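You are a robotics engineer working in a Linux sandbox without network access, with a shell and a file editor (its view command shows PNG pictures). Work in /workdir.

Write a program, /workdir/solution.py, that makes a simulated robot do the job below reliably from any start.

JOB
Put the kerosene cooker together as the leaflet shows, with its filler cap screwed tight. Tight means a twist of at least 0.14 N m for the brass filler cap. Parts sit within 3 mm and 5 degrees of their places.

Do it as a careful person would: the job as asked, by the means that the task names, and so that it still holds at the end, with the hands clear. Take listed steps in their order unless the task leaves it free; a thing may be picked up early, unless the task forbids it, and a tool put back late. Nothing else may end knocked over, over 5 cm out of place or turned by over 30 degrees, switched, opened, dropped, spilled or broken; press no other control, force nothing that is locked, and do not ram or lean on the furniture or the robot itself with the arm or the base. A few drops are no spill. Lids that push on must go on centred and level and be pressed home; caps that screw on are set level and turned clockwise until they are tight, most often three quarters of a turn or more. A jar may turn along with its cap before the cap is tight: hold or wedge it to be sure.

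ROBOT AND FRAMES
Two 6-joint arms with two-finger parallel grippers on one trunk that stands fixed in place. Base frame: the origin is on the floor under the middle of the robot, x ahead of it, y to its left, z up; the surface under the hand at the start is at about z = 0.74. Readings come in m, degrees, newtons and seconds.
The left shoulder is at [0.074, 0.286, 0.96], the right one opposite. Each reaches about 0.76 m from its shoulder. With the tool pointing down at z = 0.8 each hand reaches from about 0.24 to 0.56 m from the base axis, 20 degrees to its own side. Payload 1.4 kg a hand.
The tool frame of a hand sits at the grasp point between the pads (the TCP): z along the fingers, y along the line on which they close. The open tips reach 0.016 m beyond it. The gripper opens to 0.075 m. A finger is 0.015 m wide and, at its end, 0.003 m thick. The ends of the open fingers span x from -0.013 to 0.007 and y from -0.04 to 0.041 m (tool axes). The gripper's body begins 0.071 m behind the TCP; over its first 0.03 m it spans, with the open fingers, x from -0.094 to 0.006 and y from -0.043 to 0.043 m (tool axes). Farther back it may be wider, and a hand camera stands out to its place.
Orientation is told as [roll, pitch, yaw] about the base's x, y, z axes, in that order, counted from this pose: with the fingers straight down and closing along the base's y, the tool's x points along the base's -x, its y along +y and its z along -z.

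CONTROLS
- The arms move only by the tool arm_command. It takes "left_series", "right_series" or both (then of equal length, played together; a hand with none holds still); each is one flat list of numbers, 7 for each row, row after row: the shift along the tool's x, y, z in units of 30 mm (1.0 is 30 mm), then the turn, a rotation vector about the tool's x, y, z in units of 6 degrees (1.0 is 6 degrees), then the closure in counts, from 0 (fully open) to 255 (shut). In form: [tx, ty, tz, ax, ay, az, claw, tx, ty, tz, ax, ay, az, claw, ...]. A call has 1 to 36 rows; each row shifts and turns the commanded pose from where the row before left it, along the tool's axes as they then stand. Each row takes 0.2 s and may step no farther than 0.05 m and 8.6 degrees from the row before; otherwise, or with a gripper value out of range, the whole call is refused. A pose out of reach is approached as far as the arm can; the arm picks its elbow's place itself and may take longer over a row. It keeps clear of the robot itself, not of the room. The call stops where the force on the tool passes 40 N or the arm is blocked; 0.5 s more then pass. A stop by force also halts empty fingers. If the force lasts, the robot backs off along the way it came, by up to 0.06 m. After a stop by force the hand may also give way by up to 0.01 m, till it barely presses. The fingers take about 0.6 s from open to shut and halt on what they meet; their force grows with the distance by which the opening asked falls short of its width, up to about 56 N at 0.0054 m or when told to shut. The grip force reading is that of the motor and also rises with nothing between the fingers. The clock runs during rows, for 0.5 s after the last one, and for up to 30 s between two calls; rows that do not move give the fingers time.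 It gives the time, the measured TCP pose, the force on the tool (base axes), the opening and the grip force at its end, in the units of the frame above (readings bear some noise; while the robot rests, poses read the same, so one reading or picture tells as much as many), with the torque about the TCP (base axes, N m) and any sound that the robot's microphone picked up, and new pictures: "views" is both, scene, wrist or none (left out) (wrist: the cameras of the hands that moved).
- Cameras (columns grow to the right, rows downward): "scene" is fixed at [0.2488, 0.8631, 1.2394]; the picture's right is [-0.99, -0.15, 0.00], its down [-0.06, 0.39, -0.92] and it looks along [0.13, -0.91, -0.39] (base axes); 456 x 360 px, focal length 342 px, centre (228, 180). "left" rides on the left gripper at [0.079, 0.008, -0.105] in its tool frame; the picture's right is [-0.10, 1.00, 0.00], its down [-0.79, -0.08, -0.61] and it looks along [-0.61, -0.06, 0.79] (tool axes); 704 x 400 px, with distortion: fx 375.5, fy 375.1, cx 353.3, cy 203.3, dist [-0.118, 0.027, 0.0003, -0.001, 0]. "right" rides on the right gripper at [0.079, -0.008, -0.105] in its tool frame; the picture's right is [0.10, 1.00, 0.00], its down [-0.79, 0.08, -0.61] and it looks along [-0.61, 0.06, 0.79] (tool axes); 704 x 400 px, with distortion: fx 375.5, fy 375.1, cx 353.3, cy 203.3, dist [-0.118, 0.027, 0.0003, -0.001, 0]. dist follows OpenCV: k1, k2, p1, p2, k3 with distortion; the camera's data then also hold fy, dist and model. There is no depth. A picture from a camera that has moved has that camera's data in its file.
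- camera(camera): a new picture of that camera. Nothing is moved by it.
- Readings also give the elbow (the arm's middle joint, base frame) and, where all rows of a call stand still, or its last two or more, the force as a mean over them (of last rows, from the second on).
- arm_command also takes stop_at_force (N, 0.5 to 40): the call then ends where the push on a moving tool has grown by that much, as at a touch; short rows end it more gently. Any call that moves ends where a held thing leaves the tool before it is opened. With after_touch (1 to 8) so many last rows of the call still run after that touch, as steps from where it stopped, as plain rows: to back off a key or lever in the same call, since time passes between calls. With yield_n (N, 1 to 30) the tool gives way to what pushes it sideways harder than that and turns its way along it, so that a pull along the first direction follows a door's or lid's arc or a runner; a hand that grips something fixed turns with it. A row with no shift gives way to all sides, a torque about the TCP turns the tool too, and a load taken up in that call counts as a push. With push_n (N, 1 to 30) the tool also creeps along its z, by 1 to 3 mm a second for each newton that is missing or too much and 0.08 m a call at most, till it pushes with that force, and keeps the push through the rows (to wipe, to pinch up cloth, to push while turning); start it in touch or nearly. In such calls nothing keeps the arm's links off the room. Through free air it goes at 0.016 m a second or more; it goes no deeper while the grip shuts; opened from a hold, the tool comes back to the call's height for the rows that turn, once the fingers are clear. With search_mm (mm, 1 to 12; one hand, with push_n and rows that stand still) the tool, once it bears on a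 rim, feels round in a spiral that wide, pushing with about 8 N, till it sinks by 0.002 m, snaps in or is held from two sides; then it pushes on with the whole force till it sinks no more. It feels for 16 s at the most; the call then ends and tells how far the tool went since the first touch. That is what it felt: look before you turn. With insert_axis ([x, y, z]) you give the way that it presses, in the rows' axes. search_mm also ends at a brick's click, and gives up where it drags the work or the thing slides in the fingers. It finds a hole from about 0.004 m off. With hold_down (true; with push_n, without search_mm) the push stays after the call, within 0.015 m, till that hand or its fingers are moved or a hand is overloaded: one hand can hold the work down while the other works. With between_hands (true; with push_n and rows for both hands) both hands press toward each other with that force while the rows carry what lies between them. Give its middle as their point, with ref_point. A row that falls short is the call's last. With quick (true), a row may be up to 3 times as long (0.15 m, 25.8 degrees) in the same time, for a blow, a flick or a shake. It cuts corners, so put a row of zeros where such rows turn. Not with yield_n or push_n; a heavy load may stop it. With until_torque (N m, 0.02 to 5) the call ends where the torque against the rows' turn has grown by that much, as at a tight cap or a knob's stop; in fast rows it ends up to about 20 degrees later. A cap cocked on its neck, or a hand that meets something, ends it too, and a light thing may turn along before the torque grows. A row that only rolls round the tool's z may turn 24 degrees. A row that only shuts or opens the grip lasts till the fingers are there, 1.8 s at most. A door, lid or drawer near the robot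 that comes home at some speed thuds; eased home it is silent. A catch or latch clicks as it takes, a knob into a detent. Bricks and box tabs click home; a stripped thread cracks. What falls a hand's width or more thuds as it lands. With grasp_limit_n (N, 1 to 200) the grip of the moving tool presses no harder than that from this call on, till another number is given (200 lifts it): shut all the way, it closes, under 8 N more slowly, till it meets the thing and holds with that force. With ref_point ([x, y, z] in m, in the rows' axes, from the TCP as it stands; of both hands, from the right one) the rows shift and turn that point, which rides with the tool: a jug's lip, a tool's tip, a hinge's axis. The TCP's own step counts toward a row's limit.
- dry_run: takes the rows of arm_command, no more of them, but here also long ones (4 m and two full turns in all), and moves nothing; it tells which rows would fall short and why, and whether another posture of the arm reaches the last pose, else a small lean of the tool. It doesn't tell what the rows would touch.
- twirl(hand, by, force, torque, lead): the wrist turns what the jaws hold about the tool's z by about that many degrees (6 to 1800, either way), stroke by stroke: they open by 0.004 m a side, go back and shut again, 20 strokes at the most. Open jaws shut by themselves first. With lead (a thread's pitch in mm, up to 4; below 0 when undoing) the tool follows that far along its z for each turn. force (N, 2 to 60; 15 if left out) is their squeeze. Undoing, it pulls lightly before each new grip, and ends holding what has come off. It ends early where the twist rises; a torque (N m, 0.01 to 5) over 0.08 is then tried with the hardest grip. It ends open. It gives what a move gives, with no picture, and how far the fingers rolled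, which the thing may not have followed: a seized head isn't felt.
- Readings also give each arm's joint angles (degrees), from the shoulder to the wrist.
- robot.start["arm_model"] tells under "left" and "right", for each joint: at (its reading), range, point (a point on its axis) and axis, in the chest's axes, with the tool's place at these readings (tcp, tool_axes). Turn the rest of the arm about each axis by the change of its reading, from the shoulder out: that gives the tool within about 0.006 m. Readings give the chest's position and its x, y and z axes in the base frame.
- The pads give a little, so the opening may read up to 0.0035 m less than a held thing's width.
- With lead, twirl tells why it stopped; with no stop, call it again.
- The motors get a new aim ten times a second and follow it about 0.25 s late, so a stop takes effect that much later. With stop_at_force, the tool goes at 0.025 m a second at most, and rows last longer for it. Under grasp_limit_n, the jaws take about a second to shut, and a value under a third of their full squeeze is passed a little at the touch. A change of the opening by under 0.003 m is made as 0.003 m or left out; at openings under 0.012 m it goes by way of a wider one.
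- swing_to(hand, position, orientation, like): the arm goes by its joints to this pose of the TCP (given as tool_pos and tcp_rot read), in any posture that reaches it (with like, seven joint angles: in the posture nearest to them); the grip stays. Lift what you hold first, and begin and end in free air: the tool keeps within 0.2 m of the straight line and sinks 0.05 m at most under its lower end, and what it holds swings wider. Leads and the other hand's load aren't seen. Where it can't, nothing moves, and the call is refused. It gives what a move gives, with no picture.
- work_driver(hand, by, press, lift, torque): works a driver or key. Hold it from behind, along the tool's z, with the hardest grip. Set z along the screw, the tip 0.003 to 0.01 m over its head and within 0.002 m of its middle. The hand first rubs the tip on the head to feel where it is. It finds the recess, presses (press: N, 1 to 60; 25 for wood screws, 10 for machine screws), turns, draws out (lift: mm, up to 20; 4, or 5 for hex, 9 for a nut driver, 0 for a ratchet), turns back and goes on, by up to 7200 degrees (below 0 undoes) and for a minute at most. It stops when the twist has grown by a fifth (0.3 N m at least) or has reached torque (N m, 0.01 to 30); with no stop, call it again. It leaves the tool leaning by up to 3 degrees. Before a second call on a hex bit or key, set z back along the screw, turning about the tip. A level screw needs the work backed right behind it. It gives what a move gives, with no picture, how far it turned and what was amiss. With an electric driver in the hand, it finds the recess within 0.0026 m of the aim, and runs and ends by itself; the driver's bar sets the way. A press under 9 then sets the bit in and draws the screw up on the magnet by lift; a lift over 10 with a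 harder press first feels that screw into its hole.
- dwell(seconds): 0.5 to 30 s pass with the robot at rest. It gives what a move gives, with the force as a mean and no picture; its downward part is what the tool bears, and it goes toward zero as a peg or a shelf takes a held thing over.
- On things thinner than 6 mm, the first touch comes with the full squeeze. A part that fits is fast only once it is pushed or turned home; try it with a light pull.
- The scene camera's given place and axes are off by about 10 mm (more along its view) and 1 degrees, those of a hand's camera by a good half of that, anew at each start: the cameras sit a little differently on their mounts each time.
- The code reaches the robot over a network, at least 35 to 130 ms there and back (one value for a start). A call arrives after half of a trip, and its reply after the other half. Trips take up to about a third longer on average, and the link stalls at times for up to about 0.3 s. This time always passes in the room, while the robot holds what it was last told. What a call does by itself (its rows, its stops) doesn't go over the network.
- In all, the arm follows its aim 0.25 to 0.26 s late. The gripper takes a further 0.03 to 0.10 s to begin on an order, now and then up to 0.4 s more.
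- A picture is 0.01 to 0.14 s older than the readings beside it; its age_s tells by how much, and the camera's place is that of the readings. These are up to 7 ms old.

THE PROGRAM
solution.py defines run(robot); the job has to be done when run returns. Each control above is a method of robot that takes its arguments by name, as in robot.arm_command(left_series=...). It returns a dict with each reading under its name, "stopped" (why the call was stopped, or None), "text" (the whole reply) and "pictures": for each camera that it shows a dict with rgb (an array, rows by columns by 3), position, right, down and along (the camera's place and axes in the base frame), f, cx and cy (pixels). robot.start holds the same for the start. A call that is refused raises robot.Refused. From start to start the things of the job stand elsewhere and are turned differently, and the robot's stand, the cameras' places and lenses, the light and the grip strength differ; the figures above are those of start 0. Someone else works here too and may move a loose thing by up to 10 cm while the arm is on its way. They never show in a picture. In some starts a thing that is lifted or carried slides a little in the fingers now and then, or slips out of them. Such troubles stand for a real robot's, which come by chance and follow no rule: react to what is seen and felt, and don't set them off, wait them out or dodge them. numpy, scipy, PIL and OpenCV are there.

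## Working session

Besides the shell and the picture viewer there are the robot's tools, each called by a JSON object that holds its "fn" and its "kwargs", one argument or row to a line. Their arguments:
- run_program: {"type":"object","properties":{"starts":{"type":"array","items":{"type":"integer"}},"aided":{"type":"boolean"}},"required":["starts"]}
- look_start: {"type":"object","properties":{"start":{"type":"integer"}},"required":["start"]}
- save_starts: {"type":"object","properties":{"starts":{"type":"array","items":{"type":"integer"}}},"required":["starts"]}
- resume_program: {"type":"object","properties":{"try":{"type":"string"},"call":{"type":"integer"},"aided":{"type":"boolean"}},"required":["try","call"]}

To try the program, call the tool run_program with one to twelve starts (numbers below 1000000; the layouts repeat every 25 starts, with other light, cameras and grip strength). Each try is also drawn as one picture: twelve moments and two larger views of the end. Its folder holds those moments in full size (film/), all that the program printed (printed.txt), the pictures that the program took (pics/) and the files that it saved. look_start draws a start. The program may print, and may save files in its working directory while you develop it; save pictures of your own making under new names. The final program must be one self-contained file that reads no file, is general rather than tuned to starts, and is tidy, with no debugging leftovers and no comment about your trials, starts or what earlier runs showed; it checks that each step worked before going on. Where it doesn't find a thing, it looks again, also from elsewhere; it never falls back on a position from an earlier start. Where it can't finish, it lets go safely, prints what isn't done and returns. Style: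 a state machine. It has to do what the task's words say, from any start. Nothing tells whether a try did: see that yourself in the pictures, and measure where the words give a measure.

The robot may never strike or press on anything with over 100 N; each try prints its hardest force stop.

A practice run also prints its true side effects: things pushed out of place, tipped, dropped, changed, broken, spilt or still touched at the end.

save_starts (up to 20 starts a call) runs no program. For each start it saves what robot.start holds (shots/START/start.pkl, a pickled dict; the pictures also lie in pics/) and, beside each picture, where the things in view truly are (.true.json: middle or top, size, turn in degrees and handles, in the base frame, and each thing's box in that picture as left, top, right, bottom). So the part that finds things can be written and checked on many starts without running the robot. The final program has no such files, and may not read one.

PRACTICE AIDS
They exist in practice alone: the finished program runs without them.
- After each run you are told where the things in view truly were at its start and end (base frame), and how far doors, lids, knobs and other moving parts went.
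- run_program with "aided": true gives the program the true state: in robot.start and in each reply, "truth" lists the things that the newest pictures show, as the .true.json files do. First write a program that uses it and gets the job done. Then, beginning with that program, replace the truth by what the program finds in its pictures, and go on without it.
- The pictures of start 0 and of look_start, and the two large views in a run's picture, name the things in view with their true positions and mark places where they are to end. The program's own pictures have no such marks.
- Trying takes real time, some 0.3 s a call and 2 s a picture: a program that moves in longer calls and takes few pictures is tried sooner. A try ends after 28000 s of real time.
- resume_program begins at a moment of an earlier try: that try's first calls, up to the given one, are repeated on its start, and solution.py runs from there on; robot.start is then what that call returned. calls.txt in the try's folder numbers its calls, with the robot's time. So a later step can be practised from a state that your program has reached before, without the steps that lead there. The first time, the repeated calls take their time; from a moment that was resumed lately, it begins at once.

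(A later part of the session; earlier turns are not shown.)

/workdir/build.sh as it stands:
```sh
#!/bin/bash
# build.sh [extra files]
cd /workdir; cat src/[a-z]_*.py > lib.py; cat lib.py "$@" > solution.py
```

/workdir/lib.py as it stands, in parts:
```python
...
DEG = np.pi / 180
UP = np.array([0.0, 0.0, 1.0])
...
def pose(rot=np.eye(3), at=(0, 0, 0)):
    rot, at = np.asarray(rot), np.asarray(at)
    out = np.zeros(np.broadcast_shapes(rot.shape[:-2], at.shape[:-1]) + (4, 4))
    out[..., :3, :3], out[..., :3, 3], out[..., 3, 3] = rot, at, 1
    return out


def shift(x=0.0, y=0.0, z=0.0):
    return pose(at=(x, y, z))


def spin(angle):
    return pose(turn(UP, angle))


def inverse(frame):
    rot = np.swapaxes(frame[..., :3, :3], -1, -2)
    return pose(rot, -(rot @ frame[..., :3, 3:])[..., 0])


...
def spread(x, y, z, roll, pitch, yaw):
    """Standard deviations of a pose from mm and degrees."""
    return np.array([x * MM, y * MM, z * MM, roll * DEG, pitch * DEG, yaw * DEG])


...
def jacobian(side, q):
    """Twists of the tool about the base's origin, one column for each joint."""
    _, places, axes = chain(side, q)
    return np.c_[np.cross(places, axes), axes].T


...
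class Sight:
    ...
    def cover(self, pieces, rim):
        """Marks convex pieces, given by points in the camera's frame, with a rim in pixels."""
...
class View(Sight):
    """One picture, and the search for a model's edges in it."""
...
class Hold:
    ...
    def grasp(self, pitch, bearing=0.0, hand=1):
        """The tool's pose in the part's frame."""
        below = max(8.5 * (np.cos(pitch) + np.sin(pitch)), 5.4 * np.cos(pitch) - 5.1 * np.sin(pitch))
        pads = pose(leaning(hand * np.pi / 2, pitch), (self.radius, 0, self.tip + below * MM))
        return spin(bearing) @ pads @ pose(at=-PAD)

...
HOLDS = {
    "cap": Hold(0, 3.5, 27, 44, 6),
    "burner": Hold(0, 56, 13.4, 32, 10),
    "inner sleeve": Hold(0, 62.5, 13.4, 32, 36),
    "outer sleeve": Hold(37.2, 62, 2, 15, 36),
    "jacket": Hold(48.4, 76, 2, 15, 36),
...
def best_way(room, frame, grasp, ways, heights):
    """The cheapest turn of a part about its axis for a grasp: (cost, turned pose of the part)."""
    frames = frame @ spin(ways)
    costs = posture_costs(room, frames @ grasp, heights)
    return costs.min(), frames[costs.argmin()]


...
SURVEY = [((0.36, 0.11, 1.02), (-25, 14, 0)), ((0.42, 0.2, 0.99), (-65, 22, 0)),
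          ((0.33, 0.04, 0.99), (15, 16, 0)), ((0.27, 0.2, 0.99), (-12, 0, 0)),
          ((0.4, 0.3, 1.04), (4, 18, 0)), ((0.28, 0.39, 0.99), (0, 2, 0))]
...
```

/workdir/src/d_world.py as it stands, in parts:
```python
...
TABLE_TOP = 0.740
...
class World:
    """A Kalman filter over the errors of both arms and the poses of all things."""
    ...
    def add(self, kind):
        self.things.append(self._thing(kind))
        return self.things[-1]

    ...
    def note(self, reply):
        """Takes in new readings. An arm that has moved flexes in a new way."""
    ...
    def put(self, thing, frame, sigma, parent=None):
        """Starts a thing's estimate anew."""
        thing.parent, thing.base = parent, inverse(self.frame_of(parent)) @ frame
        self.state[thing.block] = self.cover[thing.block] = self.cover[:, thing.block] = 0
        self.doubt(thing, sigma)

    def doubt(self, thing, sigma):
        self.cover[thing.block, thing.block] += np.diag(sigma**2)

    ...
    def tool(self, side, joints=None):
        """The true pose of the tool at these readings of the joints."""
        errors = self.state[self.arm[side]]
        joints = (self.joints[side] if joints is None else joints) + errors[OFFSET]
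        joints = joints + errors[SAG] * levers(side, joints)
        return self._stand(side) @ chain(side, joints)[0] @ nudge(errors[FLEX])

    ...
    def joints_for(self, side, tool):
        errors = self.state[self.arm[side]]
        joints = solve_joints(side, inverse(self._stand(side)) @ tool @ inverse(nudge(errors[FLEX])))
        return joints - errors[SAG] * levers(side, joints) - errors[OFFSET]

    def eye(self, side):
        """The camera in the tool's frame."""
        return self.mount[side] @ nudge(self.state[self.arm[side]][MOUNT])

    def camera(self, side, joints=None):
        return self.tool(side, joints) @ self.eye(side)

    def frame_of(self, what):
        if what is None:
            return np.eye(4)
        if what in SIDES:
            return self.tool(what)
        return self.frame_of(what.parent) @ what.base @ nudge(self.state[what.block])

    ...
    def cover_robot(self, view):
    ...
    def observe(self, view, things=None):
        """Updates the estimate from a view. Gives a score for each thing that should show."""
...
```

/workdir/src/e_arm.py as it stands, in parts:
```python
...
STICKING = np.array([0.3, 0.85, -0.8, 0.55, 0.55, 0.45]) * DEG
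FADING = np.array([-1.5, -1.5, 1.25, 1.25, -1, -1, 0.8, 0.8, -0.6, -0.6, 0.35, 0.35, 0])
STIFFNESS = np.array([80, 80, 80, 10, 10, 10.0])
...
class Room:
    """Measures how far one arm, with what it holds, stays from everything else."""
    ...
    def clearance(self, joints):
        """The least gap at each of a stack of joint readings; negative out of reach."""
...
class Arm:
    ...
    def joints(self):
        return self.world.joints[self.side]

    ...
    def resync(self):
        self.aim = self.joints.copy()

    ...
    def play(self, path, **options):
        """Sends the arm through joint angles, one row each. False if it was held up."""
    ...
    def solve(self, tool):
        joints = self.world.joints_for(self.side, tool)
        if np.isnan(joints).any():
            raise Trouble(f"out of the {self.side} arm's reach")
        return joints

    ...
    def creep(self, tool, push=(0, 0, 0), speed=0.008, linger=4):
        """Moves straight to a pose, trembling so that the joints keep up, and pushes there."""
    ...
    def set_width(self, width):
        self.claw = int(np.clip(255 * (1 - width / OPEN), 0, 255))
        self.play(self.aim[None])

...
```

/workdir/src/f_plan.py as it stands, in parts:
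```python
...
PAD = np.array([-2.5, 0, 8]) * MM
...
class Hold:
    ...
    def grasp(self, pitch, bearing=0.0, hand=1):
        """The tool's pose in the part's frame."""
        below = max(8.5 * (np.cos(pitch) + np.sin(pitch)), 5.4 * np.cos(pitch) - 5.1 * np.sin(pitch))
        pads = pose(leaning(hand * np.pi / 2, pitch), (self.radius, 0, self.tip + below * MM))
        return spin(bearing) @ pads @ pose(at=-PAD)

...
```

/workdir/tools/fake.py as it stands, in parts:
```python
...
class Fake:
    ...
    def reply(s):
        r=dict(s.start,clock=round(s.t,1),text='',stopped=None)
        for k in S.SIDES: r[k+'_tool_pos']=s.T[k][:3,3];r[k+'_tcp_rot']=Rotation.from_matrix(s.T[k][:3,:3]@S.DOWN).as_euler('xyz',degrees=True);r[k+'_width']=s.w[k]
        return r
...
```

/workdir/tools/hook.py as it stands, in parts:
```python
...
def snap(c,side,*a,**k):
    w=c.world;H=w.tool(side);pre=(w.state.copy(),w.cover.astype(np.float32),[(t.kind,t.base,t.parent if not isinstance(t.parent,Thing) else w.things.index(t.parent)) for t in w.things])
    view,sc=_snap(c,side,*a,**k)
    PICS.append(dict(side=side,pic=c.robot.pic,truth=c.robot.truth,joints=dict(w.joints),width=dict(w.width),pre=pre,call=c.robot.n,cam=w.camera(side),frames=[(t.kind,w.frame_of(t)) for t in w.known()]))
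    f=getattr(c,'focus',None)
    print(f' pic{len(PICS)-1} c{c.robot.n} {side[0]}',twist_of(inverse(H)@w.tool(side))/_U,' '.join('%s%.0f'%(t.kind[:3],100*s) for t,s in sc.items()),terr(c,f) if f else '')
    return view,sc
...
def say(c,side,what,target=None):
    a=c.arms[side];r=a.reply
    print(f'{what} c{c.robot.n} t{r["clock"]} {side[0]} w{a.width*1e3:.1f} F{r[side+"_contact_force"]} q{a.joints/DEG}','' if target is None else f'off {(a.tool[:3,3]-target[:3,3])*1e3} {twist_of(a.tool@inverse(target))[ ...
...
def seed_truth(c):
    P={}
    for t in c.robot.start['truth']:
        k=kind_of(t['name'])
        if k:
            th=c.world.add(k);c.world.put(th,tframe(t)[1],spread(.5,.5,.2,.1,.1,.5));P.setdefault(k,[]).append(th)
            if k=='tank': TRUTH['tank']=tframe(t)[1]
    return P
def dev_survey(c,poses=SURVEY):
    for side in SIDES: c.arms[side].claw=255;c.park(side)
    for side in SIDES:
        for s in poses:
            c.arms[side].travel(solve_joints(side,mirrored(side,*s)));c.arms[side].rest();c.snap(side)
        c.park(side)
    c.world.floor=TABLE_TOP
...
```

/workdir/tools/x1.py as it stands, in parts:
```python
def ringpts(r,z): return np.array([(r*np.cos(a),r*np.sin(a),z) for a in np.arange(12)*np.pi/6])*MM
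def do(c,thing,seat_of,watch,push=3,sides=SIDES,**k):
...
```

```bash
cd /workdir && ls runs runs/008_start0 runs/008_start0/* | head -120; cat runs/008_start0/printed.txt | cut -c1-220; tail -30 runs/008_start0/calls.txt | cut -c1-200
```

```text
runs/008_start0/calls.txt
runs/008_start0/film.png
runs/008_start0/log.pkl
runs/008_start0/printed.txt
runs/008_start0/solution.py

runs:
002_start1
003_start0
004_start0
005_start0
005_start5
005_start7
006_start0
007_start0
008_start0

runs/008_start0:
calls.txt
film
film.png
log.pkl
pics
printed.txt
solution.py

runs/008_start0/film:
00_0s.png
01_25s.png
02_44s.png
03_69s.png
04_92s.png
05_121s.png
06_148s.png
07_189s.png
08_223s.png
09_287s.png
10_344s.png
11_424s.png

runs/008_start0/pics:
000_left.json
000_left.png
000_right.json
000_right.png
000_scene.json
000_scene.png
007_left.json
007_left.png
011_left.json
011_left.png
015_left.json
015_left.png
018_left.json
018_left.png
022_left.json
022_left.png
025_left.json
025_left.png
031_right.json
031_right.png
035_right.json
035_right.png
039_right.json
039_right.png
042_right.json
042_right.png
046_right.json
046_right.png
049_right.json
049_right.png
060_right.json
060_right.png
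067_right.json
067_right.png
072_right.json
072_right.png
077_right.json
077_right.png
080_left.json
080_left.png
086_right.json
086_right.png
087_left.json
087_left.png
089_right.json
089_right.png
090_left.json
090_left.png
096_left.json
096_left.png
098_left.json
098_left.png
103_left.json
103_left.png
104_right.json
104_right.png
113_right.json
113_right.png
119_right.json
119_right.png
123_right.json
123_right.png
129_right.json
129_right.png
132_left.json
132_left.png
137_right.json
137_right.png
138_left.json
138_left.png
143_right.json
143_right.png
144_left.json
144_left.png
148_left.json
148_left.png
150_left.json
150_left.png
154_left.json
 pic0 c5 l [ -2.5 -10.2  -4.3   0.1  -4.9   0.3] tan52 out43 jac60 leg29 leg28 sup39 cap59 boa60 leg47 
 pic1 c8 l [ 0.7  0.1 -0.7 -0.1  0.1  0.2] tan46 jac54 leg24 leg29 leg24 sup32 cap50 boa62 bur39 
 pic2 c11 l [ 1.3 -0.3  0.4 -0.2  0.1 -0.1] tan52 out50 jac64 sup43 boa69 bur49 
 pic3 c14 l [ 0.5 -0.5 -0.3  0.  -0.   0.2] tan49 bur34 inn57 out57 leg57 sup34 cap59 boa61 
 pic4 c17 l [ 0.4  0.6 -0.1  0.1  0.   0.1] tan49 out52 jac56 boa66 
 pic5 c20 l [ 0.8  1.6 -0.6 -0.   0.1  0.1] tan42 bur33 inn49 out55 jac61 boa49 
 pic6 c24 r [ 1.9 -5.9  1.4  1.6  1.5 -0.8] tan52 bur33 inn29 out49 jac68 sup43 boa72 
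 pic7 c27 r [-2.1  0.6 -0.1 -0.3  0.2 -0.1] tan52 bur37 inn36 jac63 boa72 
 pic8 c30 r [0.  0.6 0.5 0.1 0.  0. ] tan52 out51 jac63 leg37 sup41 cap47 boa65 leg45 
 pic9 c33 r [-0.9  1.   0.4 -0.1 -0.1 -0.1] tan56 bur34 out53 jac74 leg-1 leg42 leg30 sup37 cap62 boa60 leg59 
 pic10 c36 r [-0.1  0.4  0.2 -0.4 -0.1  0. ] tan48 jac64 leg35 sup39 boa63 leg49 
 pic11 c39 r [-0.6 -0.6  0.3 -0.1 -0.1 -0. ] tan48 jac53 leg45 leg41 leg28 sup40 cap66 boa58 
===== burner right 0.1 pitch 20.0
 pic12 c47 r [ 0.2 -0.8  1.1  0.   0.   0.1] inn42 out57 jac65 boa75 bur29 burner: true [-207. -143.   39.] tilt 0 z [0.752, 0.83] | err [-0.4  0.1  0.2] est tilt 0.1
 pic13 c52 r [ 0.2  0.3  0.2 -0.  -0.  -0.1] bur24 inn38 out58 jac63 boa72 burner: true [-207. -143.   39.] tilt 0 z [0.752, 0.83] | err [-0.4  0.1  0.2] est tilt 0.1
 pic14 c55 r [ 1.   0.5  0.7 -0.   0.2 -0. ] tan67 inn37 out54 jac67 boa73 bur27 burner: true [-201. -146.   50.] tilt 2 z [0.761, 0.843] | err [-0.2  0.   0.3] est tilt 2.1
picked c55 t111.4 r w13.1 F[2.1, 2.6, -2.9] q[61.6 42.4 76.8 39.8 91.   9.4] 
 pic15 c59 r [ 0.3 -1.1 -0.1  0.  -0.1  0.1] tan51 out51 jac60 sup38 boa73 bur28 burner: true [ -1.  -1. 113.] tilt 1 z [0.825, 0.905] | err [ 0.7 -0.2 -0. ] est tilt 1.0
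 pic16 c62 l [ 0.8  2.5 -0.9 -0.2  0.   0.1] tan39 leg17 leg19 leg13 leg11 sup22 cap36 boa55 jac53 bur29 burner: true [ -1.  -1. 113.] tilt 1 z [0.825, 0.905] | err [ 0.8 -0.5 -0. ] est tilt 0.9
hover c65 t138.0 r w13.1 F[1.0, -0.8, -1.1] q[30.1 27.2 88.9 41.1 88.2  0.9] off [0.5 1.3 1.3] [ 0.1 -0.1  0.2]
 pic17 c66 r [-0.2  0.2  0.2  0.  -0.   0. ] tan53 out47 jac57 sup36 boa76 bur28 burner: true [ -2.   1. 110.] tilt 0 z [0.823, 0.901] | err [ 0.3 -0.3  0.3] est tilt 0.2
 pic18 c67 l [ 0.5  0.1 -0.3 -0.1 -0.  -0. ] tan50 jac55 leg20 leg16 leg23 leg13 sup25 cap52 boa59 bur31 burner: true [ -2.   1. 110.] tilt 0 z [0.823, 0.901] | err [ 0.5 -0.2  0.2] est tilt 0.5
hover c68 t143.4 r w13.1 F[1.5, 0.0, -1.9] q[29.8 27.3 88.9 41.2 87.8  1.1] off [0.4 0.5 0.5] [-0. -0.  0.]
 pic19 c69 r [-0.2  0.   0.1 -0.   0.   0. ] tan50 bur27 out51 jac57 sup37 boa74 burner: true [ -1.   0. 109.] tilt 0 z [0.822, 0.901] | err [0.4 0.6 0.5] est tilt 0.0
 pic20 c70 l [ 0.7  0.  -0.7 -0.2 -0.   0. ] tan49 bur31 jac56 leg26 leg28 leg30 leg25 sup37 cap52 boa61 burner: true [ -1.   0. 109.] tilt 0 z [0.822, 0.901] | err [0.6 0.7 0.4] est tilt 0.0
hover c72 t152.0 r w13.1 F[-0.8, -0.8, -2.7] q[29.9 27.5 89.2 41.  87.8  1.1] off [-0.6  0.1 -0.3] [-0.1  0.2  0. ]
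down c73 t156.4 r w13.1 F[-0.1, 0.1, -2.0] q[29.9 28.2 91.1 38.  87.8  0.8] off [1.5 0.4 0.4] [-0.  -0.2  0.2]
 pic21 c74 l [ 0.7  0.1 -0.8 -0.1 -0.   0. ] tan50 jac54 leg26 leg21 leg25 leg32 cap51 boa60 bur33 burner: true [-1.  1. 94.] tilt 0 z [0.807, 0.886] | err [0.2 0.3 0.5] est tilt 0.1
push c75 t160.6 r w13.1 F[0.7, 1.3, 1.5] q[29.8 28.1 91.4 37.7 87.9  0.8] off [ 1.  -0.4 -0.3] [-0.1 -0.2  0.1]
 pic22 c76 l [ 0.8  0.1 -0.9 -0.1 -0.   0. ] tan51 jac53 leg26 leg19 leg24 leg35 cap53 boa61 bur30 burner: true [ 0.  1. 94.] tilt 0 z [0.807, 0.885] | err [ 0.5  0.1 -0.3] est tilt 0.2
open c78 t164.6 r w32.1 F[-0.7, -0.9, -0.5] q[29.8 28.1 91.3 37.8 87.9  0.7] 
 pic23 c80 l [ 0.8  0.1 -0.9 -0.1  0.   0. ] tan50 jac54 leg30 leg22 leg20 leg21 cap50 boa59 bur32 burner: true [-1.  1. 94.] tilt 0 z [0.807, 0.885] | err [-0.2  0.1  0.4] est tilt 0.3
 pic24 c81 r [-0.4 -0.1 -0.3  0.  -0.   0. ] tan54 bur31 out48 jac66 sup48 boa73 burner: true [-1.  1. 94.] tilt 0 z [0.807, 0.885] | err [-0.1  0.2  0.4] est tilt 0.4
===== inner sleeve right 2.1 pitch 52.0
 pic25 c88 r [-0.8  0.9  0.4 -0.2 -0.2 -0.2] inn39 boa77 inner sleeve: true [-400. -154.   39.] tilt 0 z [0.752, 0.83] | err [-1.  -0.2 -0. ] est tilt 0.0
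 pic26 c93 r [-1.2  0.4  0.4 -0.1 -0.1  0. ] inn31 boa75 inner sleeve: true [-400. -154.   39.] tilt 0 z [0.752, 0.83] | err [-1.  -0.2  0. ] est tilt 0.0
 pic27 c96 r [ 0.6 -0.2  0.7 -0.1  0.1 -0.1] boa79 inn41 inner sleeve: true [-395. -156.   53.] tilt 2 z [0.765, 0.846] | err [-1.   0.4  0.8] est tilt 1.3
picked c96 t211.5 r w12.5 F[1.1, 2.9, -1.1] q[70.2 57.2 58.9  9.6 88.2  1.6] 
 pic28 c101 r [-0.9 -0.6  0.1  0.  -0.2  0. ] out42 jac57 boa78 inn37 inner sleeve: true [  3.   1. 181.] tilt 1 z [0.893, 0.972] | err [-0.6  0.5  0.4] est tilt 0.2
 pic29 c104 l [-0.5  1.1 -0.6 -0.2 -0.1 -0.1] tan52 bur35 inn30 jac63 leg10 sup24 boa74 inner sleeve: true [  3.   1. 181.] tilt 1 z [0.893, 0.972] | err [-0.1  0.   0.3] est tilt 0.2
hover c107 t244.4 r w12.5 F[0.0, -0.1, -0.9] q[ 29.4   0.7 116.8   8.4  87.2   1.3] off [1.  0.8 1.6] [-0.  -0.1  0.3]
 pic30 c108 r [-0.9 -0.4  0.3 -0.1 -0.  -0. ] inn38 out39 jac55 boa83 inner sleeve: true [ -1.   1. 179.] tilt 1 z [0.891, 0.97] | err [0.1 1.  0.4] est tilt 0.1
 pic31 c109 l [ 0.3  0.3 -0.5 -0.2 -0.  -0. ] tan50 bur36 inn28 jac61 leg26 sup42 boa73 inner sleeve: true [ -1.   1. 179.] tilt 1 z [0.891, 0.97] | err [0.1 1.  0.4] est tilt 0.1
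hover c112 t256.3 r w12.5 F[1.3, 0.6, -1.1] q[ 29.6   0.5 117.6   8.   88.    1.6] off [-0.5 -1.  -1.3] [-0.3 -0.1 -0.2]
 pic32 c113 r [-0.8  0.   0.5 -0.   0.  -0. ] inn40 out46 jac59 boa82 inner sleeve: true [  1.   0. 176.] tilt 1 z [0.888, 0.967] | err [-0.2  0.2  0.3] est tilt 0.3
 pic33 c114 l [ 0.3  0.2 -0.7 -0.  -0.   0. ] tan53 bur36 inn27 jac64 leg23 sup40 boa76 inner sleeve: true [  1.   0. 176.] tilt 1 z [0.888, 0.967] | err [-0.2  0.2  0.3] est tilt 0.3
hover c115 t261.0 r w12.5 F[-0.7, -0.9, -1.0] q[ 29.6   0.5 117.7   7.6  87.5   1.7] off [-0.3 -0.1  0.7] [ 0.1 -0.1  0.1]
down c116 t268.8 r w12.5 F[-1.6, -0.3, -1.3] q[ 29.8   3.6 123.5  -1.4  87.9   1.8] off [1.4 1.6 2.2] [ 0.  -0.2 -0.1]
 pic34 c117 l [ 0.3  0.6 -0.6  0.   0.   0. ] tan51 bur36 jac63 leg25 sup41 boa77 inn33 inner sleeve: true [ -2.   2. 138.] tilt 1 z [0.851, 0.93] | err [-0.3 -0.5  1.2] est tilt 0.5
push c118 t272.9 r w12.5 F[0.9, 1.0, 4.0] q[ 29.3   3.5 124.   -2.1  87.1   1.7] off [1.9 1.  2. ] [0.  0.1 0. ]
 pic35 c119 l [ 0.4  0.8 -0.9 -0.  -0.   0.1] tan53 bur37 jac63 leg26 sup44 boa73 inn34 inner sleeve: true [ -2.   2. 138.] tilt 0 z [0.851, 0.929] | err [0.7 0.5 0.9] est tilt 0.1
open c121 t276.9 r w31.5 F[-0.4, 0.0, -0.4] q[ 29.3   3.5 123.9  -2.3  87.2   1.8] 
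 pic36 c123 l [ 0.4  0.9 -0.8 -0.   0.   0.1] tan53 bur38 jac64 leg26 sup43 boa74 inn35 inner sleeve: true [ -2.   2. 138.] tilt 0 z [0.851, 0.929] | err [1.6 1.1 0.5] est tilt 0.6
 pic37 c124 r [-0.7  0.1 -0.3 -0.1 -0.1 -0.1] out44 jac53 boa80 inn39 inner sleeve: true [ -2.   2. 138.] tilt 0 z [0.851, 0.929] | err [0.7 0.2 0.6] est tilt 0.3
===== outer sleeve left 1.1 pitch 36.0
 pic38 c131 l [ 0.7 -0.1 -0.6  0.1 -0.   0. ] out47 jac53 boa71 outer sleeve: true [-340.   75.   37.] tilt 0 z [0.752, 0.826] | err [-0.3  0.  -0.2] est tilt 0.3
 pic39 c134 l [ 0.7 -0.4 -0.6 -0.1 -0.1  0. ] out45 jac57 boa72 outer sleeve: true [-340.   75.   37.] tilt 0 z [0.752, 0.826] | err [-0.3  0.  -0.2] est tilt 0.3
 pic40 c137 l [ 0.7 -0.  -0.6 -0.   0.1  0.2] jac56 boa73 out48 outer sleeve: true [-341.   68.   57.] tilt 2 z [0.771, 0.848] | err [-1.   0.7  0.5] est tilt 1.7
picked c137 t316.4 l w2.1 F[0.6, 0.3, -0.9] q[ -9.2  27.4 105.5  16.6  90.1  -1.8] 
 pic41 c143 l [ 1.2 -0.9 -0.2  0.  -0.   0.2] leg34 leg34 leg35 leg33 sup41 boa65 out48 outer sleeve: true [  0.  -2. 177.] tilt 0 z [0.892, 0.967] | err [-1.  -1.2  0.8] est tilt 0.5
 pic42 c146 r [-0.2 -1.3  0.1  0.1  0.1  0.1] tan47 bur38 inn0 out47 jac71 boa74 outer sleeve: true [  1.  -2. 177.] tilt 0 z [0.892, 0.967] | err [-0.6 -0.2  0.6] est tilt 0.3
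hover c149 t351.1 l w2.1 F[-1.4, 0.7, -1.3] q[-46.4  40.   56.6  51.7  91.5  -3.5] off [-0.1  1.8  0.7] [0.2 0.1 0.2]
 pic43 c150 l [ 0.7  0.1 -0.5 -0.1  0.   0.1] out45 leg55 leg35 leg36 leg36 sup42 boa64 outer sleeve: true [ -1.   0. 176.] tilt 0 z [0.89, 0.965] | err [-1.7 -0.7  0.1] est tilt 0.3
 pic44 c151 r [-0.3 -0.3  0.4 -0.1  0.1 -0.1] tan48 bur40 inn28 out46 jac70 boa75 outer sleeve: true [ -1.   0. 176.] tilt 0 z [0.89, 0.965] | err [-1.2 -0.3  0. ] est tilt 0.3
hover c154 t363.0 l w2.1 F[-0.4, 0.5, -0.8] q[-46.6  40.   57.1  51.1  91.7  -3.8] off [-0.9 -0.6 -1.4] [-0.1  0.2 -0. ]
 pic45 c155 l [ 0.5  0.8 -0.7 -0.1 -0.  -0.1] out47 leg50 leg38 leg34 leg36 sup43 boa64 outer sleeve: true [  0.   0. 174.] tilt 0 z [0.888, 0.963] | err [-0.6 -1.2  0. ] est tilt 0.2
 pic46 c156 r [-0.2 -0.3  0.3 -0.1  0.   0. ] tan49 bur39 inn29 out50 jac70 boa74 outer sleeve: true [  0.   0. 174.] tilt 0 z [0.888, 0.963] | err [-0.2 -0.8 -0.1] est tilt 0.2
hover c157 t367.6 l w2.1 F[-0.4, 0.5, -1.7] q[-46.6  40.   57.5  50.8  91.8  -3.5] off [-0.3 -0.3 -0.7] [ 0.1  0.1 -0.3]
down c158 t375.2 l w2.1 F[-0.2, 1.1, -0.5] q[-46.5  39.7  66.1  42.3  91.5  -3.9] off [1.6 0.7 2.3] [-0.   0.   0.4]
 pic47 c159 r [ 0.  -0.4  0.2 -0.1  0.  -0. ] tan46 bur41 jac68 boa75 out55 outer sleeve: true [  0.   1. 136.] tilt 0 z [0.851, 0.926] | err [ 1.1 -1.4  1. ] est tilt 0.4
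push c160 t379.2 l w2.1 F[0.6, -1.0, 3.2] q[-46.4  39.9  65.8  42.7  91.2  -3.5] off [0.4 0.5 2. ] [ 0.2 -0.2  0.3]
 pic48 c161 r [-0.1 -0.4  0.3 -0.   0.  -0. ] tan46 bur42 jac70 boa74 out56 outer sleeve: true [ -1.   2. 136.] tilt 0 z [0.851, 0.926] | err [ 1.9 -2.5  1.2] est tilt 0.0
open c163 t383.0 l w15.0 F[-1.4, 1.1, -0.9] q[-46.5  40.   65.5  42.8  91.2  -3.7] 
 pic49 c165 r [ 0.1 -0.4  0.2  0.   0.   0. ] tan48 bur42 inn30 jac67 boa73 out55 outer sleeve: true [ -1.   2. 136.] tilt 0 z [0.851, 0.925] | err [ 2.6 -3.3  1.4] est tilt 0.2
 pic50 c166 l [ 0.5 -0.2 -1.2 -0.1 -0.   0.1] inn46 leg45 leg32 leg33 leg31 sup44 boa64 out12 outer sleeve: true [ -1.   2. 136.] tilt 0 z [0.851, 0.925] | err [ 2.6 -3.3  1.4] est tilt 0.2
===== jacket left 1.3 pitch 36.0
 pic51 c172 l [ 0.4 -0.2 -0.4  0.  -0.1  0.1] tan60 jac61 sup44 boa70 jacket: true [-199.   91.   45.] tilt 0 z [0.752, 0.842] | err [-0.3  0.3  0.1] est tilt 0.1
 pic52 c177 l [ 0.8  1.3 -0.5 -0.   0.  -0.1] tan53 jac57 sup39 boa61 jacket: true [-199.   91.   45.] tilt 0 z [0.752, 0.842] | err [-0.3  0.3  0.1] est tilt 0.1
 pic53 c180 l [ 1.2  0.  -0.5 -0.1  0.1  0.2] tan58 sup40 boa67 jac61 jacket: true [-203.   81.   60.] tilt 2 z [0.766, 0.859] | err [-0.2  0.6  0.1] est tilt 1.6
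picked c180 t424.3 l w2.1 F[0.4, 0.2, -0.6] q[-14.2  36.2  89.   24.9  92.9   2.6] 
Traceback (most recent call last):
  File "solution.py", line 1399, in run
    try: experiment(c)
         ~~~~~~~~~~^^^
  File "solution.py", line 1425, in experiment
    t=P[k][0];side,arm,o=do(c,t,lambda:w.frame_of(tank)@shift(z=z*MM),watch);letgo(c,t,tank)
                         ~~^^^^^^^^^^^^^^^^^^^^^^^^^^^^^^^^^^^^^^^^^^^^^^^^^
  File "solution.py", line 1408, in do
    target=c.hover(thing,seat_of,watch)
  File "solution.py", line 1327, in hover
    arm.travel(arm.solve(target(hold.lift + 0.012)))
    ~~~~~~~~~~^^^^^^^^^^^^^^^^^^^^^^^^^^^^^^^^^^^^^^
  File "solution.py", line 1060, in travel
    for node in Room(self.world, self.side).route(goal, margin):
                ~~~~~~~~~~~~~~~~~~~~~~~~~~~~~~~~~^^^^^^^^^^^^^^
  File "solution.py", line 988, in route
    raise Trouble(f"no clear way for the {side} arm")
<run_path>.Trouble: no clear way for the left arm
151 351.7 s camera
152 355.8 s arm_command
153 359.4 s arm_command
154 363.0 s arm_command
155 363.0 s camera
156 363.5 s camera
157 367.6 s arm_command
158 375.2 s arm_command
159 375.3 s camera
160 379.2 s arm_command
161 379.3 s camera
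162 382.0 s arm_command
163 383.0 s arm_command
164 387.2 s arm_command
165 387.3 s camera
166 388.2 s camera
167 393.6 s arm_command
168 394.3 s arm_command
169 396.2 s arm_command
170 398.8 s arm_command
171 402.4 s arm_command
172 402.5 s camera
173 406.4 s arm_command
174 409.9 s arm_command
175 413.5 s arm_command
176 417.9 s arm_command
177 418.0 s camera
178 419.9 s arm_command
179 424.3 s arm_command
180 424.4 s camera
```

View /workdir/runs/008_start0/film.png

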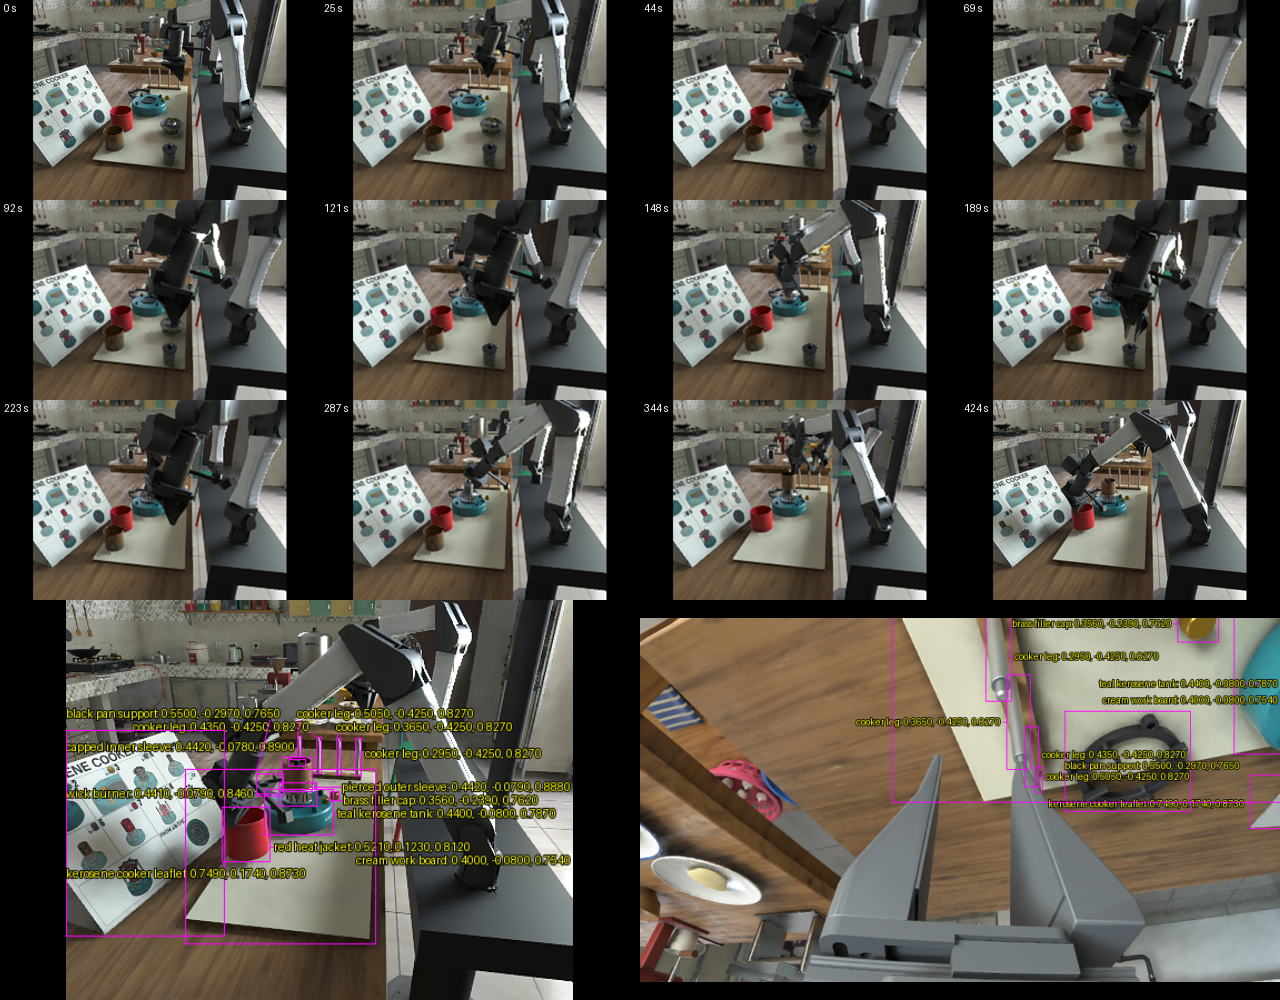

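```bash
cd /workdir && cat >> tools/dv.py <<'EOF'

def rebuild(log,k,post=True):
    """the world as it stood at picture k"""
    p=log['pics'][k];w=World(log['start']);state,cover,things=p['pre']
    for kind,base,parent in things: w.add(kind)
    for t,(kind,base,parent) in zip(w.things,things): t.base=base;t.parent=w.things[parent] if isinstance(parent,int) else parent
    w.state=state.copy();w.cover=cover.astype(float);w.cover=(w.cover+w.cover.T)/2+1e-11*np.eye(len(state));w.joints=dict(p['joints']);w.width=dict(p['width']);w.floor=TABLE_TOP
    v=View(p['pic'],p['side'],w.joints[p['side']].copy());w.cover_robot(v)
    sc=w.observe(v) if post else None
    return w,v,sc
EOF
cat > tools/r1.py <<'EOF'
from dv import *
log=pickle.load(open('/workdir/runs/008_start0/log.pkl','rb'))
w,v,sc=rebuild(log,53)
jac=[t for t in w.things if t.kind=='jacket'][0];tank=[t for t in w.things if t.kind=='tank'][0]
hold=HOLDS['jacket'];side='left';seat=w.frame_of(tank)@shift(z=.099)
room=Room(w,side,hold.opening,skip=[jac],alone=True)
cost,frame=best_way(room,seat,inverse(jac.base),hold.ways,(0,.012,hold.lift+.012))
goal=w.joints_for(side,shift(z=hold.lift+.012)@frame@inverse(jac.base));print(cost,goal/DEG)
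room=Room(w,side);print(room.clearance(np.array([w.joints[side],goal])))
for dz in(0,.01,.02,.03,.05,.07,.1,.15):
    print(dz,room.clearance(w.joints_for(side,np.array([shift(z=dz)@w.tool(side),shift(z=dz)@w.tool(side,goal)])))*1e3)
EOF
cd tools && OMP_NUM_THREADS=1 python3 r1.py
```

```text
0.8833535322155526 [-39.38  38.53  54.84  55.23  85.51  -8.57]
[0.01 0.  ]
0 [14.24  3.42]
0.01 [24.24  3.46]
0.02 [34.24  3.5 ]
0.03 [44.25  5.56]
0.05 [64.25 23.36]
0.07 [   70.84 -1000.  ]
0.1 [   71.15 -1000.  ]
0.15 [   70.34 -1000.  ]
```

```bash
cd /workdir && python3 - <<'EOF'
import re
s=open('src/f_plan.py').read()
s=s.replace("return spin(bearing) @ pads @ pose(at=-PAD)","return spin(bearing) @ pads @ pose(at=-PAD * (pitch != 0, 1, 1))")
open('src/f_plan.py','w').write(s)
EOF
cat > tools/x2.py <<'EOF'
exec_marker=0
def show(c,r): print('   TEXT',[l for l in r['text'].split('\n') if not l.startswith(('left_','right_','chest','clock'))],[r[k] for k in r if 'moment' in k])
def experiment(c):
    P=seed_truth(c);w=c.world;dev_survey(c,SURVEY[:1]+SURVEY[3:4]);tank=P['tank'][0]
    cap=P['cap'][0];seat=lambda:w.frame_of(tank)@shift(0,-.076,.062)
    HOLDS['cap'].lift=.008
    side,arm,o=do(c,cap,seat,ringpts(9,6),pitches=[0.])
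    for i in range(3):
        r=c.robot.twirl(hand=side,by=180,force=15,torque=0.2,lead=2);show(c,r);arm.note(r);arm.resync();say(c,side,'twirl')
        w.put(cap,seat(),spread(1,1,3,2,2,0),tank);w.doubt(tank,spread(2,2,0,0,0,2));c.snap(o);print([t for t in c.robot.truth if 'cap' in t['name'] or 'tank' in t['name']])
    arm.set_width(.044);arm.creep(shift(z=.04)@arm.tool,speed=.02);arm.resync();c.snap(o)
EOF
sed -n '/^def experiment/q;p' tools/x1.py > tools/x0.py; ./build.sh tools/hook.py tools/x0.py tools/x2.py && echo ok
```

```text
ok
```

{"fn": "run_program", "kwargs": {
  "starts": [0],
  "aided": true
}}

```text
start 0: the program ran to its end; ended at 207 s after 59 calls; force stops 0; side effects: none; picture: runs/009_start0/film.png
truly, at the start (base frame, m): teal kerosene tank middle [0.44, -0.08, 0.787], turned -90.0 degrees; wick burner middle [0.297, 0.127, 0.791], turned -22.0 degrees; capped inner sleeve middle [0.286, 0.32, 0.791], turned -20.0 degrees; pierced outer sleeve middle [0.515, 0.26, 0.789], turned 37.0 degrees; red heat jacket middle [0.531, 0.119, 0.797], turned -168.0 degrees; cooker leg middle [0.295, -0.425, 0.827], turned -90.0 degrees; cooker leg middle [0.365, -0.425, 0.827], turned -90.0 degrees; cooker leg middle [0.435, -0.425, 0.827], turned -90.0 degrees; cooker leg middle [0.505, -0.425, 0.827], turned -90.0 degrees; black pan support middle [0.55, -0.297, 0.765], turned -62.0 degrees; brass filler cap middle [0.356, -0.239, 0.762], turned 10.0 degrees; cream work board middle [0.4, -0.08, 0.754], turned -90.0 degrees
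truly, at the end (base frame, m): teal kerosene tank middle [0.439, -0.08, 0.787], turned -89.0 degrees; wick burner middle [0.297, 0.127, 0.791], turned -22.0 degrees; capped inner sleeve middle [0.286, 0.32, 0.791], turned -20.0 degrees; pierced outer sleeve middle [0.515, 0.26, 0.789], turned 37.0 degrees; red heat jacket middle [0.531, 0.119, 0.797], turned -168.0 degrees; cooker leg middle [0.295, -0.425, 0.827], turned -90.0 degrees; cooker leg middle [0.365, -0.425, 0.827], turned -90.0 degrees; cooker leg middle [0.435, -0.425, 0.827], turned -90.0 degrees; cooker leg middle [0.505, -0.425, 0.827], turned -90.0 degrees; black pan support middle [0.55, -0.297, 0.765], turned -62.0 degrees; brass filler cap middle [0.363, -0.081, 0.827], turned -56.0 degrees; cream work board middle [0.4, -0.08, 0.754], turned -90.0 degrees
, 0.19, 0.071], 'yaw': -90.0, 'tilt': 0, 'foot_top_z': [0.752, 0.823]}, {'name': 'capped inner sleeve', 'centre': [0.286, 0.32, 0.791], 'size': [0.054, 0.054, 0.078], 'yaw': -21.0, 'tilt': 0, 'foot_top_z': [0.752, 0.83]}, {'name': 'brass filler cap', 'centre': [0.364, -0.08, 0.827], 'size': [0.027, 0.027, 0.02], 'yaw': -34.0, 'tilt': 0, 'foot_top_z': [0.817, 0.837]}]
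  STOP 53 the twist at the wrist rose to the torque asked for
   TEXT ['fingers rolled: 5.0', 'strokes: 2', 'stopped: the twist at the wrist rose to the torque asked for'] [[0.06, 0.0, 0.01], [0.07, -0.06, 0.02]]
twirl c53 t162.1 r w74.5 F[-2.7, -1.0, -0.1] q[ 29.9  30.5 101.1  45.7  87.5  67. ] 
 pic16 c54 l [ 0.6  0.1 -0.3 -0.1  0.   0. ] tan48 jac62 leg23 leg24 leg24 leg29 sup37 boa57 cap48 cap: true [  1. -76.  75.] tilt 0 z [0.817, 0.837] | err [-0.9 -0.4 -0.3] est tilt 1.8
[{'name': 'teal kerosene tank', 'centre': [0.44, -0.08, 0.787], 'size': [0.19, 0.19, 0.071], 'yaw': -90.0, 'tilt': 0, 'foot_top_z': [0.752, 0.823]}, {'name': 'capped inner sleeve', 'centre': [0.286, 0.32, 0.791], 'size': [0.054, 0.054, 0.078], 'yaw': -21.0, 'tilt': 0, 'foot_top_z': [0.752, 0.83]}, {'name': 'brass filler cap', 'centre': [0.364, -0.081, 0.827], 'size': [0.027, 0.027, 0.02], 'yaw': -45.0, 'tilt': 0, 'foot_top_z': [0.817, 0.837]}]
  STOP 55 the force on the tool changed by as much as was asked; the commanded pose is now the measured one
   TEXT ['stopped: the force on the tool changed by as much as was asked; the commanded pose is now the measured one', 'fingers rolled: 0.0', 'strokes: 1'] [[0.05, 0.0, -0.01], [0.01, 0.01, 0.02]]
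twirl c55 t200.2 r w75.0 F[0.0, 0.3, 0.8] q[ 28.9  22.2 115.4  39.4  87.2  99.3] 
 pic17 c56 l [ 0.6  0.1 -0.8 -0.1 -0.   0. ] jac62 leg22 leg26 leg15 sup37 boa55 tan53 cap48 cap: true [  1. -76.  75.] tilt 0 z [0.817, 0.837] | err [-1.3 -0.3 -0.5] est tilt 0.8
[{'name': 'teal kerosene tank', 'centre': [0.44, -0.08, 0.787], 'size': [0.19, 0.19, 0.071], 'yaw': -90.0, 'tilt': 0, 'foot_top_z': [0.752, 0.823]}, {'name': 'capped inner sleeve', 'centre': [0.286, 0.32, 0.791], 'size': [0.054, 0.054, 0.078], 'yaw': -20.0, 'tilt': 0, 'foot_top_z': [0.752, 0.83]}, {'name': 'brass filler cap', 'centre': [0.364, -0.081, 0.827], 'size': [0.027, 0.027, 0.02], 'yaw': -56.0, 'tilt': 0, 'foot_top_z': [0.817, 0.837]}]
 pic18 c59 l [ 0.8  0.  -0.2  0.1  0.1  0. ] tan53 jac63 leg22 leg24 leg34 sup42 cap48 boa53 cap: true [ -0.3 -76.   75. ] tilt 0 z [0.817, 0.837] | err [-0.  -0.3 -0.4] est tilt 1.1
```

```bash
cd /workdir && grep -v "^\[{" runs/009_start0/printed.txt | cut -c1-260; tail -22 runs/009_start0/calls.txt; ls runs/009_start0/pics | tail -30
```

```text
 pic0 c5 l [ -2.2 -10.5  -4.3  -0.   -4.9   0.1] tan50 out42 jac60 leg29 leg29 sup38 cap62 boa61 leg49 
 pic1 c8 l [ 0.1 -0.4 -1.6  0.   0.   0.2] tan50 bur34 out54 sup33 cap53 boa61 inn82 leg48 
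 pic2 c12 r [ 1.8 -6.6  1.4  1.6  1.6 -0.9] tan53 bur34 inn39 out48 jac68 sup40 boa74 
 pic3 c15 r [-1.4  1.2  0.5  0.1 -0.1 -0.2] tan55 bur35 out55 jac77 leg13 leg11 leg-5 sup38 cap59 boa62 leg59 
===== cap right 0.8 pitch 0.0
 pic4 c20 r [-0.  -1.1  0.4 -0.2 -0.1  0.2] sup48 cap48 boa63 tan53 cap: true [159. -84.  10.] tilt 0 z [0.752, 0.772] | err [ 0.3 -0.1 -0.5] est tilt 0.0
 pic5 c23 r [ 0.1 -0.5 -0.2 -0.1 -0.   0. ] tan46 sup47 cap51 boa65 cap: true [159. -84.  10.] tilt 0 z [0.752, 0.772] | err [ 0.4 -0.1 -0.5] est tilt 0.0
 pic6 c26 r [-0.2  0.3  0.3  0.   0.  -0.1] tan52 sup53 boa65 cap69 cap: true [159. -84.  34.] tilt 0 z [0.776, 0.797] | err [-0.3  0.7 -1. ] est tilt 0.4
picked c26 t59.5 r w25.8 F[0.6, 0.2, -1.1] q[ 11.2  27.1 114.7  36.3  88.5   1.5] 
 pic7 c30 r [ 0.8 -0.8 -0.1  0.3  0.2  0.1] tan54 bur35 sup44 boa76 cap71 cap: true [  2. -76.  89.] tilt 0 z [0.831, 0.851] | err [-0.8  0.3 -0.8] est tilt 0.4
 pic8 c33 l [ 1.9  1.8  0.5 -0.2  0.3  0.2] leg27 leg34 leg33 tan52 jac62 leg25 sup38 cap31 boa52 cap: true [  2. -76.  89.] tilt 1 z [0.831, 0.851] | err [-0.6 -0.2 -0.2] est tilt 0.7
hover c36 t87.9 r w25.8 F[0.4, 0.3, -0.9] q[35.3 36.1 86.9 55.1 87.7  5.7] off [ 0.2  0.7 -1. ] [0.1 0.1 0.1]
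 pic9 c37 r [ 0.1  0.3 -0.2  0.  -0.  -0.1] tan56 bur36 sup42 cap63 boa81 cap: true [ -1. -76.  84.] tilt 0 z [0.826, 0.846] | err [ 0.1  0.  -0.4] est tilt 0.2
 pic10 c38 l [ 0.8  0.  -0.6 -0.  -0.   0.1] tan51 jac57 leg24 leg23 leg33 leg54 sup37 cap38 boa53 cap: true [ -1. -76.  84.] tilt 0 z [0.826, 0.846] | err [ 0.2 -0.  -0.3] est tilt 0.1
hover c41 t99.9 r w25.8 F[-1.5, 0.0, -1.0] q[35.3 36.1 87.1 55.3 87.5  5.7] off [-1.3 -0.2 -1.4] [-0.   0.5  0.1]
 pic11 c42 r [ 0.6 -0.1  0.  -0.1 -0.   0. ] tan54 bur36 sup46 cap67 boa79 cap: true [  1. -78.  83.] tilt 1 z [0.825, 0.846] | err [-0.4  0.2  0.1] est tilt 0.6
 pic12 c43 l [ 0.8 -0.1 -0.3 -0.1  0.   0. ] tan51 jac58 leg29 leg27 leg33 leg53 sup39 cap37 boa53 cap: true [  1. -78.  83.] tilt 1 z [0.825, 0.846] | err [-0.4  0.2  0.1] est tilt 0.5
hover c46 t111.8 r w25.8 F[-0.4, -0.1, -0.5] q[35.2 36.1 87.2 54.9 87.8  5.6] off [ 0.4 -0.3 -0.4] [0.  0.1 0.1]
down c47 t116.0 r w25.8 F[-0.3, 0.0, 0.1] q[35.3 36.7 88.1 53.3 87.8  5.9] off [0.5 0.3 2.8] [ 0.1 -0.  -0.1]
 pic13 c48 l [ 0.5 -0.1 -0.5 -0.1  0.   0.1] tan52 jac60 leg28 leg29 leg53 leg56 sup38 cap43 boa53 cap: true [ -0. -76.  75.] tilt 0 z [0.817, 0.837] | err [ 0.3  0.1 -0.6] est tilt 0.7
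push c49 t119.6 r w25.8 F[-0.5, -0.9, 2.7] q[35.4 37.3 87.2 54.1 87.8  5.9] off [-0.4  0.3  2.5] [ 0.1  0.  -0. ]
 pic14 c50 l [ 0.4 -0.  -0.6 -0.1 -0.1  0. ] tan51 jac58 leg25 leg24 leg52 leg57 sup37 cap40 boa54 cap: true [ -0. -76.  75.] tilt 0 z [0.817, 0.837] | err [ 0.1 -0.2 -0.4] est tilt 0.7
  STOP 51 the twist at the wrist rose to the torque asked for
   TEXT ['fingers rolled: 61.0', 'strokes: 3', 'stopped: the twist at the wrist rose to the torque asked for'] [[0.01, 0.02, 0.03], [0.05, -0.08, 0.01]]
twirl c51 t134.7 r w41.4 F[-0.8, -0.9, -0.2] q[29.7 31.2 97.3 49.4 87.6 63.8] 
 pic15 c52 l [ 0.2  0.7 -0.4 -0.3 -0.1 -0.1] jac63 leg9 leg15 leg19 leg25 sup35 boa55 tan52 cap48 cap: true [ -0. -76.  75.] tilt 0 z [0.817, 0.837] | err [ 0.9 -0.2 -0.2] est tilt 4.1
  STOP 53 the twist at the wrist rose to the torque asked for
   TEXT ['fingers rolled: 5.0', 'strokes: 2', 'stopped: the twist at the wrist rose to the torque asked for'] [[0.06, 0.0, 0.01], [0.07, -0.06, 0.02]]
twirl c53 t162.1 r w74.5 F[-2.7, -1.0, -0.1] q[ 29.9  30.5 101.1  45.7  87.5  67. ] 
 pic16 c54 l [ 0.6  0.1 -0.3 -0.1  0.   0. ] tan48 jac62 leg23 leg24 leg24 leg29 sup37 boa57 cap48 cap: true [  1. -76.  75.] tilt 0 z [0.817, 0.837] | err [-0.9 -0.4 -0.3] est tilt 1.8
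  STOP 55 the force on the tool changed by as much as was asked; the commanded pose is now the measured one
   TEXT ['stopped: the force on the tool changed by as much as was asked; the commanded pose is now the measured one', 'fingers rolled: 0.0', 'strokes: 1'] [[0.05, 0.0, -0.01], [0.01, 0.01, 0.02]]
twirl c55 t200.2 r w75.0 F[0.0, 0.3, 0.8] q[ 28.9  22.2 115.4  39.4  87.2  99.3] 
 pic17 c56 l [ 0.6  0.1 -0.8 -0.1 -0.   0. ] jac62 leg22 leg26 leg15 sup37 boa55 tan53 cap48 cap: true [  1. -76.  75.] tilt 0 z [0.817, 0.837] | err [-1.3 -0.3 -0.5] est tilt 0.8
 pic18 c59 l [ 0.8  0.  -0.2  0.1  0.1  0. ] tan53 jac63 leg22 leg24 leg34 sup42 cap48 boa53 cap: true [ -0.3 -76.   75. ] tilt 0 z [0.817, 0.837] | err [-0.  -0.3 -0.4] est tilt 1.1
38 88.5 s camera
39 92.7 s arm_command
40 96.3 s arm_command
41 99.9 s arm_command
42 100.0 s camera
43 100.4 s camera
44 104.6 s arm_command
45 108.2 s arm_command
46 111.8 s arm_command
47 116.0 s arm_command
48 116.0 s camera
49 119.6 s arm_command
50 119.7 s camera
51 134.7 s twirl
52 134.8 s camera
53 162.1 s twirl
54 162.2 s camera
55 200.2 s twirl
56 200.3 s camera
57 202.2 s arm_command
58 207.2 s arm_command
59 207.2 s camera
026_right.json
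026_right.png
030_right.json
030_right.png
034_right.json
034_right.png
039_right.json
039_right.png
043_left.json
043_left.png
049_right.json
049_right.png
050_left.json
050_left.png
055_right.json
055_right.png
056_left.json
056_left.png
063_left.json
063_left.png
066_left.json
066_left.png
069_left.json
069_left.png
072_left.json
072_left.png
075_left.json
075_left.png
078_left.json
078_left.png
```

```bash
cd /workdir && cat > tools/x2.py <<'EOF'
def tr(c,name): return [(t['centre'],t['yaw'],t['foot_top_z'],t['tilt']) for t in c.robot.truth if name in t['name']]
def experiment(c):
    P=seed_truth(c);w=c.world;dev_survey(c,SURVEY[:1]+SURVEY[3:4]);tank=P['tank'][0]
    cap=P['cap'][0];seat=lambda:w.frame_of(tank)@shift(0,-.076,.065)
    HOLDS['cap'].lift=.006
    side,arm,o=do(c,cap,seat,ringpts(9,6),pitches=[0.])
    local=inverse(seat())@arm.tool;yaw=np.arctan2(local[1,0],local[0,0]);grasp=HOLDS['cap'].grasp(0.);yaw-=np.arctan2(grasp[1,0],grasp[0,0])
    w.put(cap,seat(),spread(1,1,1,1,1,0),tank)
    def tool(a): return w.frame_of(tank)@shift(0,-.076,(inverse(w.frame_of(tank))@w.frame_of(cap))[2,3])@spin(yaw-a)@grasp
    def sweep(a,b,push=0,step=6*DEG,**k):
        path=arm.solve(np.array([tool(t) for t in np.linspace(a,b,int(abs(b-a)/step)+2)]))
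        load=jacobian(side,path[-1]).T@np.r_[-push*UP,np.cross(tool(b)[:3,3],-push*UP)]/STIFFNESS
        lead=np.tanh(np.gradient(path,axis=0)/(0.05*DEG))*abs(STICKING)*.8
        ok=arm.play(path+load+lead,**k);m1=arm.reply[side+'_moment'],arm.reply[side+'_contact_force'];l1=(path[-1]-arm.joints)/DEG
        arm.play(path[-1]+load+FADING[4:,None]*STICKING)
        return f'{ok} raw {m1} lag {l1[5]:.2f} | {arm.reply[side+"_moment"]} {arm.reply[side+"_contact_force"]} lag {(path[-1]-arm.joints)[5]/DEG:.2f} w{arm.width*1e3:.1f} g{arm.reply[side+"_grip_force"]}'
    a=0
    for stroke,force in enumerate([8,8,8,8,8,8,8,8,8,15,25,50]):
        if stroke:
            arm.set_width(.040);sweep(a,-30*DEG,step=8*DEG);a=-30*DEG
        arm.claw=255;arm.play(np.tile(arm.aim,(6,1)),grasp_limit_n=force)
        for b in np.array([0,30,60][stroke==0:] if force<10 else [-22,-14])*DEG:
            t=sweep(a,b,2);a=b;arm.robot.camera(camera=o);print(stroke,force,'c',c.robot.n,round(b/DEG),t,tr(c,'cap'),[x[:2] for x in tr(c,'tank')])
        w.doubt(cap,spread(.2,.2,1,.2,.2,0));w.doubt(tank,spread(2,2,0,0,0,3));c.snap(o)
        if abs(tr(c,'tank')[0][1]+90)>15: break
    arm.set_width(.044);arm.creep(shift(z=.04)@arm.tool,speed=.02);arm.resync();c.snap(o)
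EOF
./build.sh tools/hook.py tools/x0.py tools/x2.py && echo ok
```

```text
ok
```

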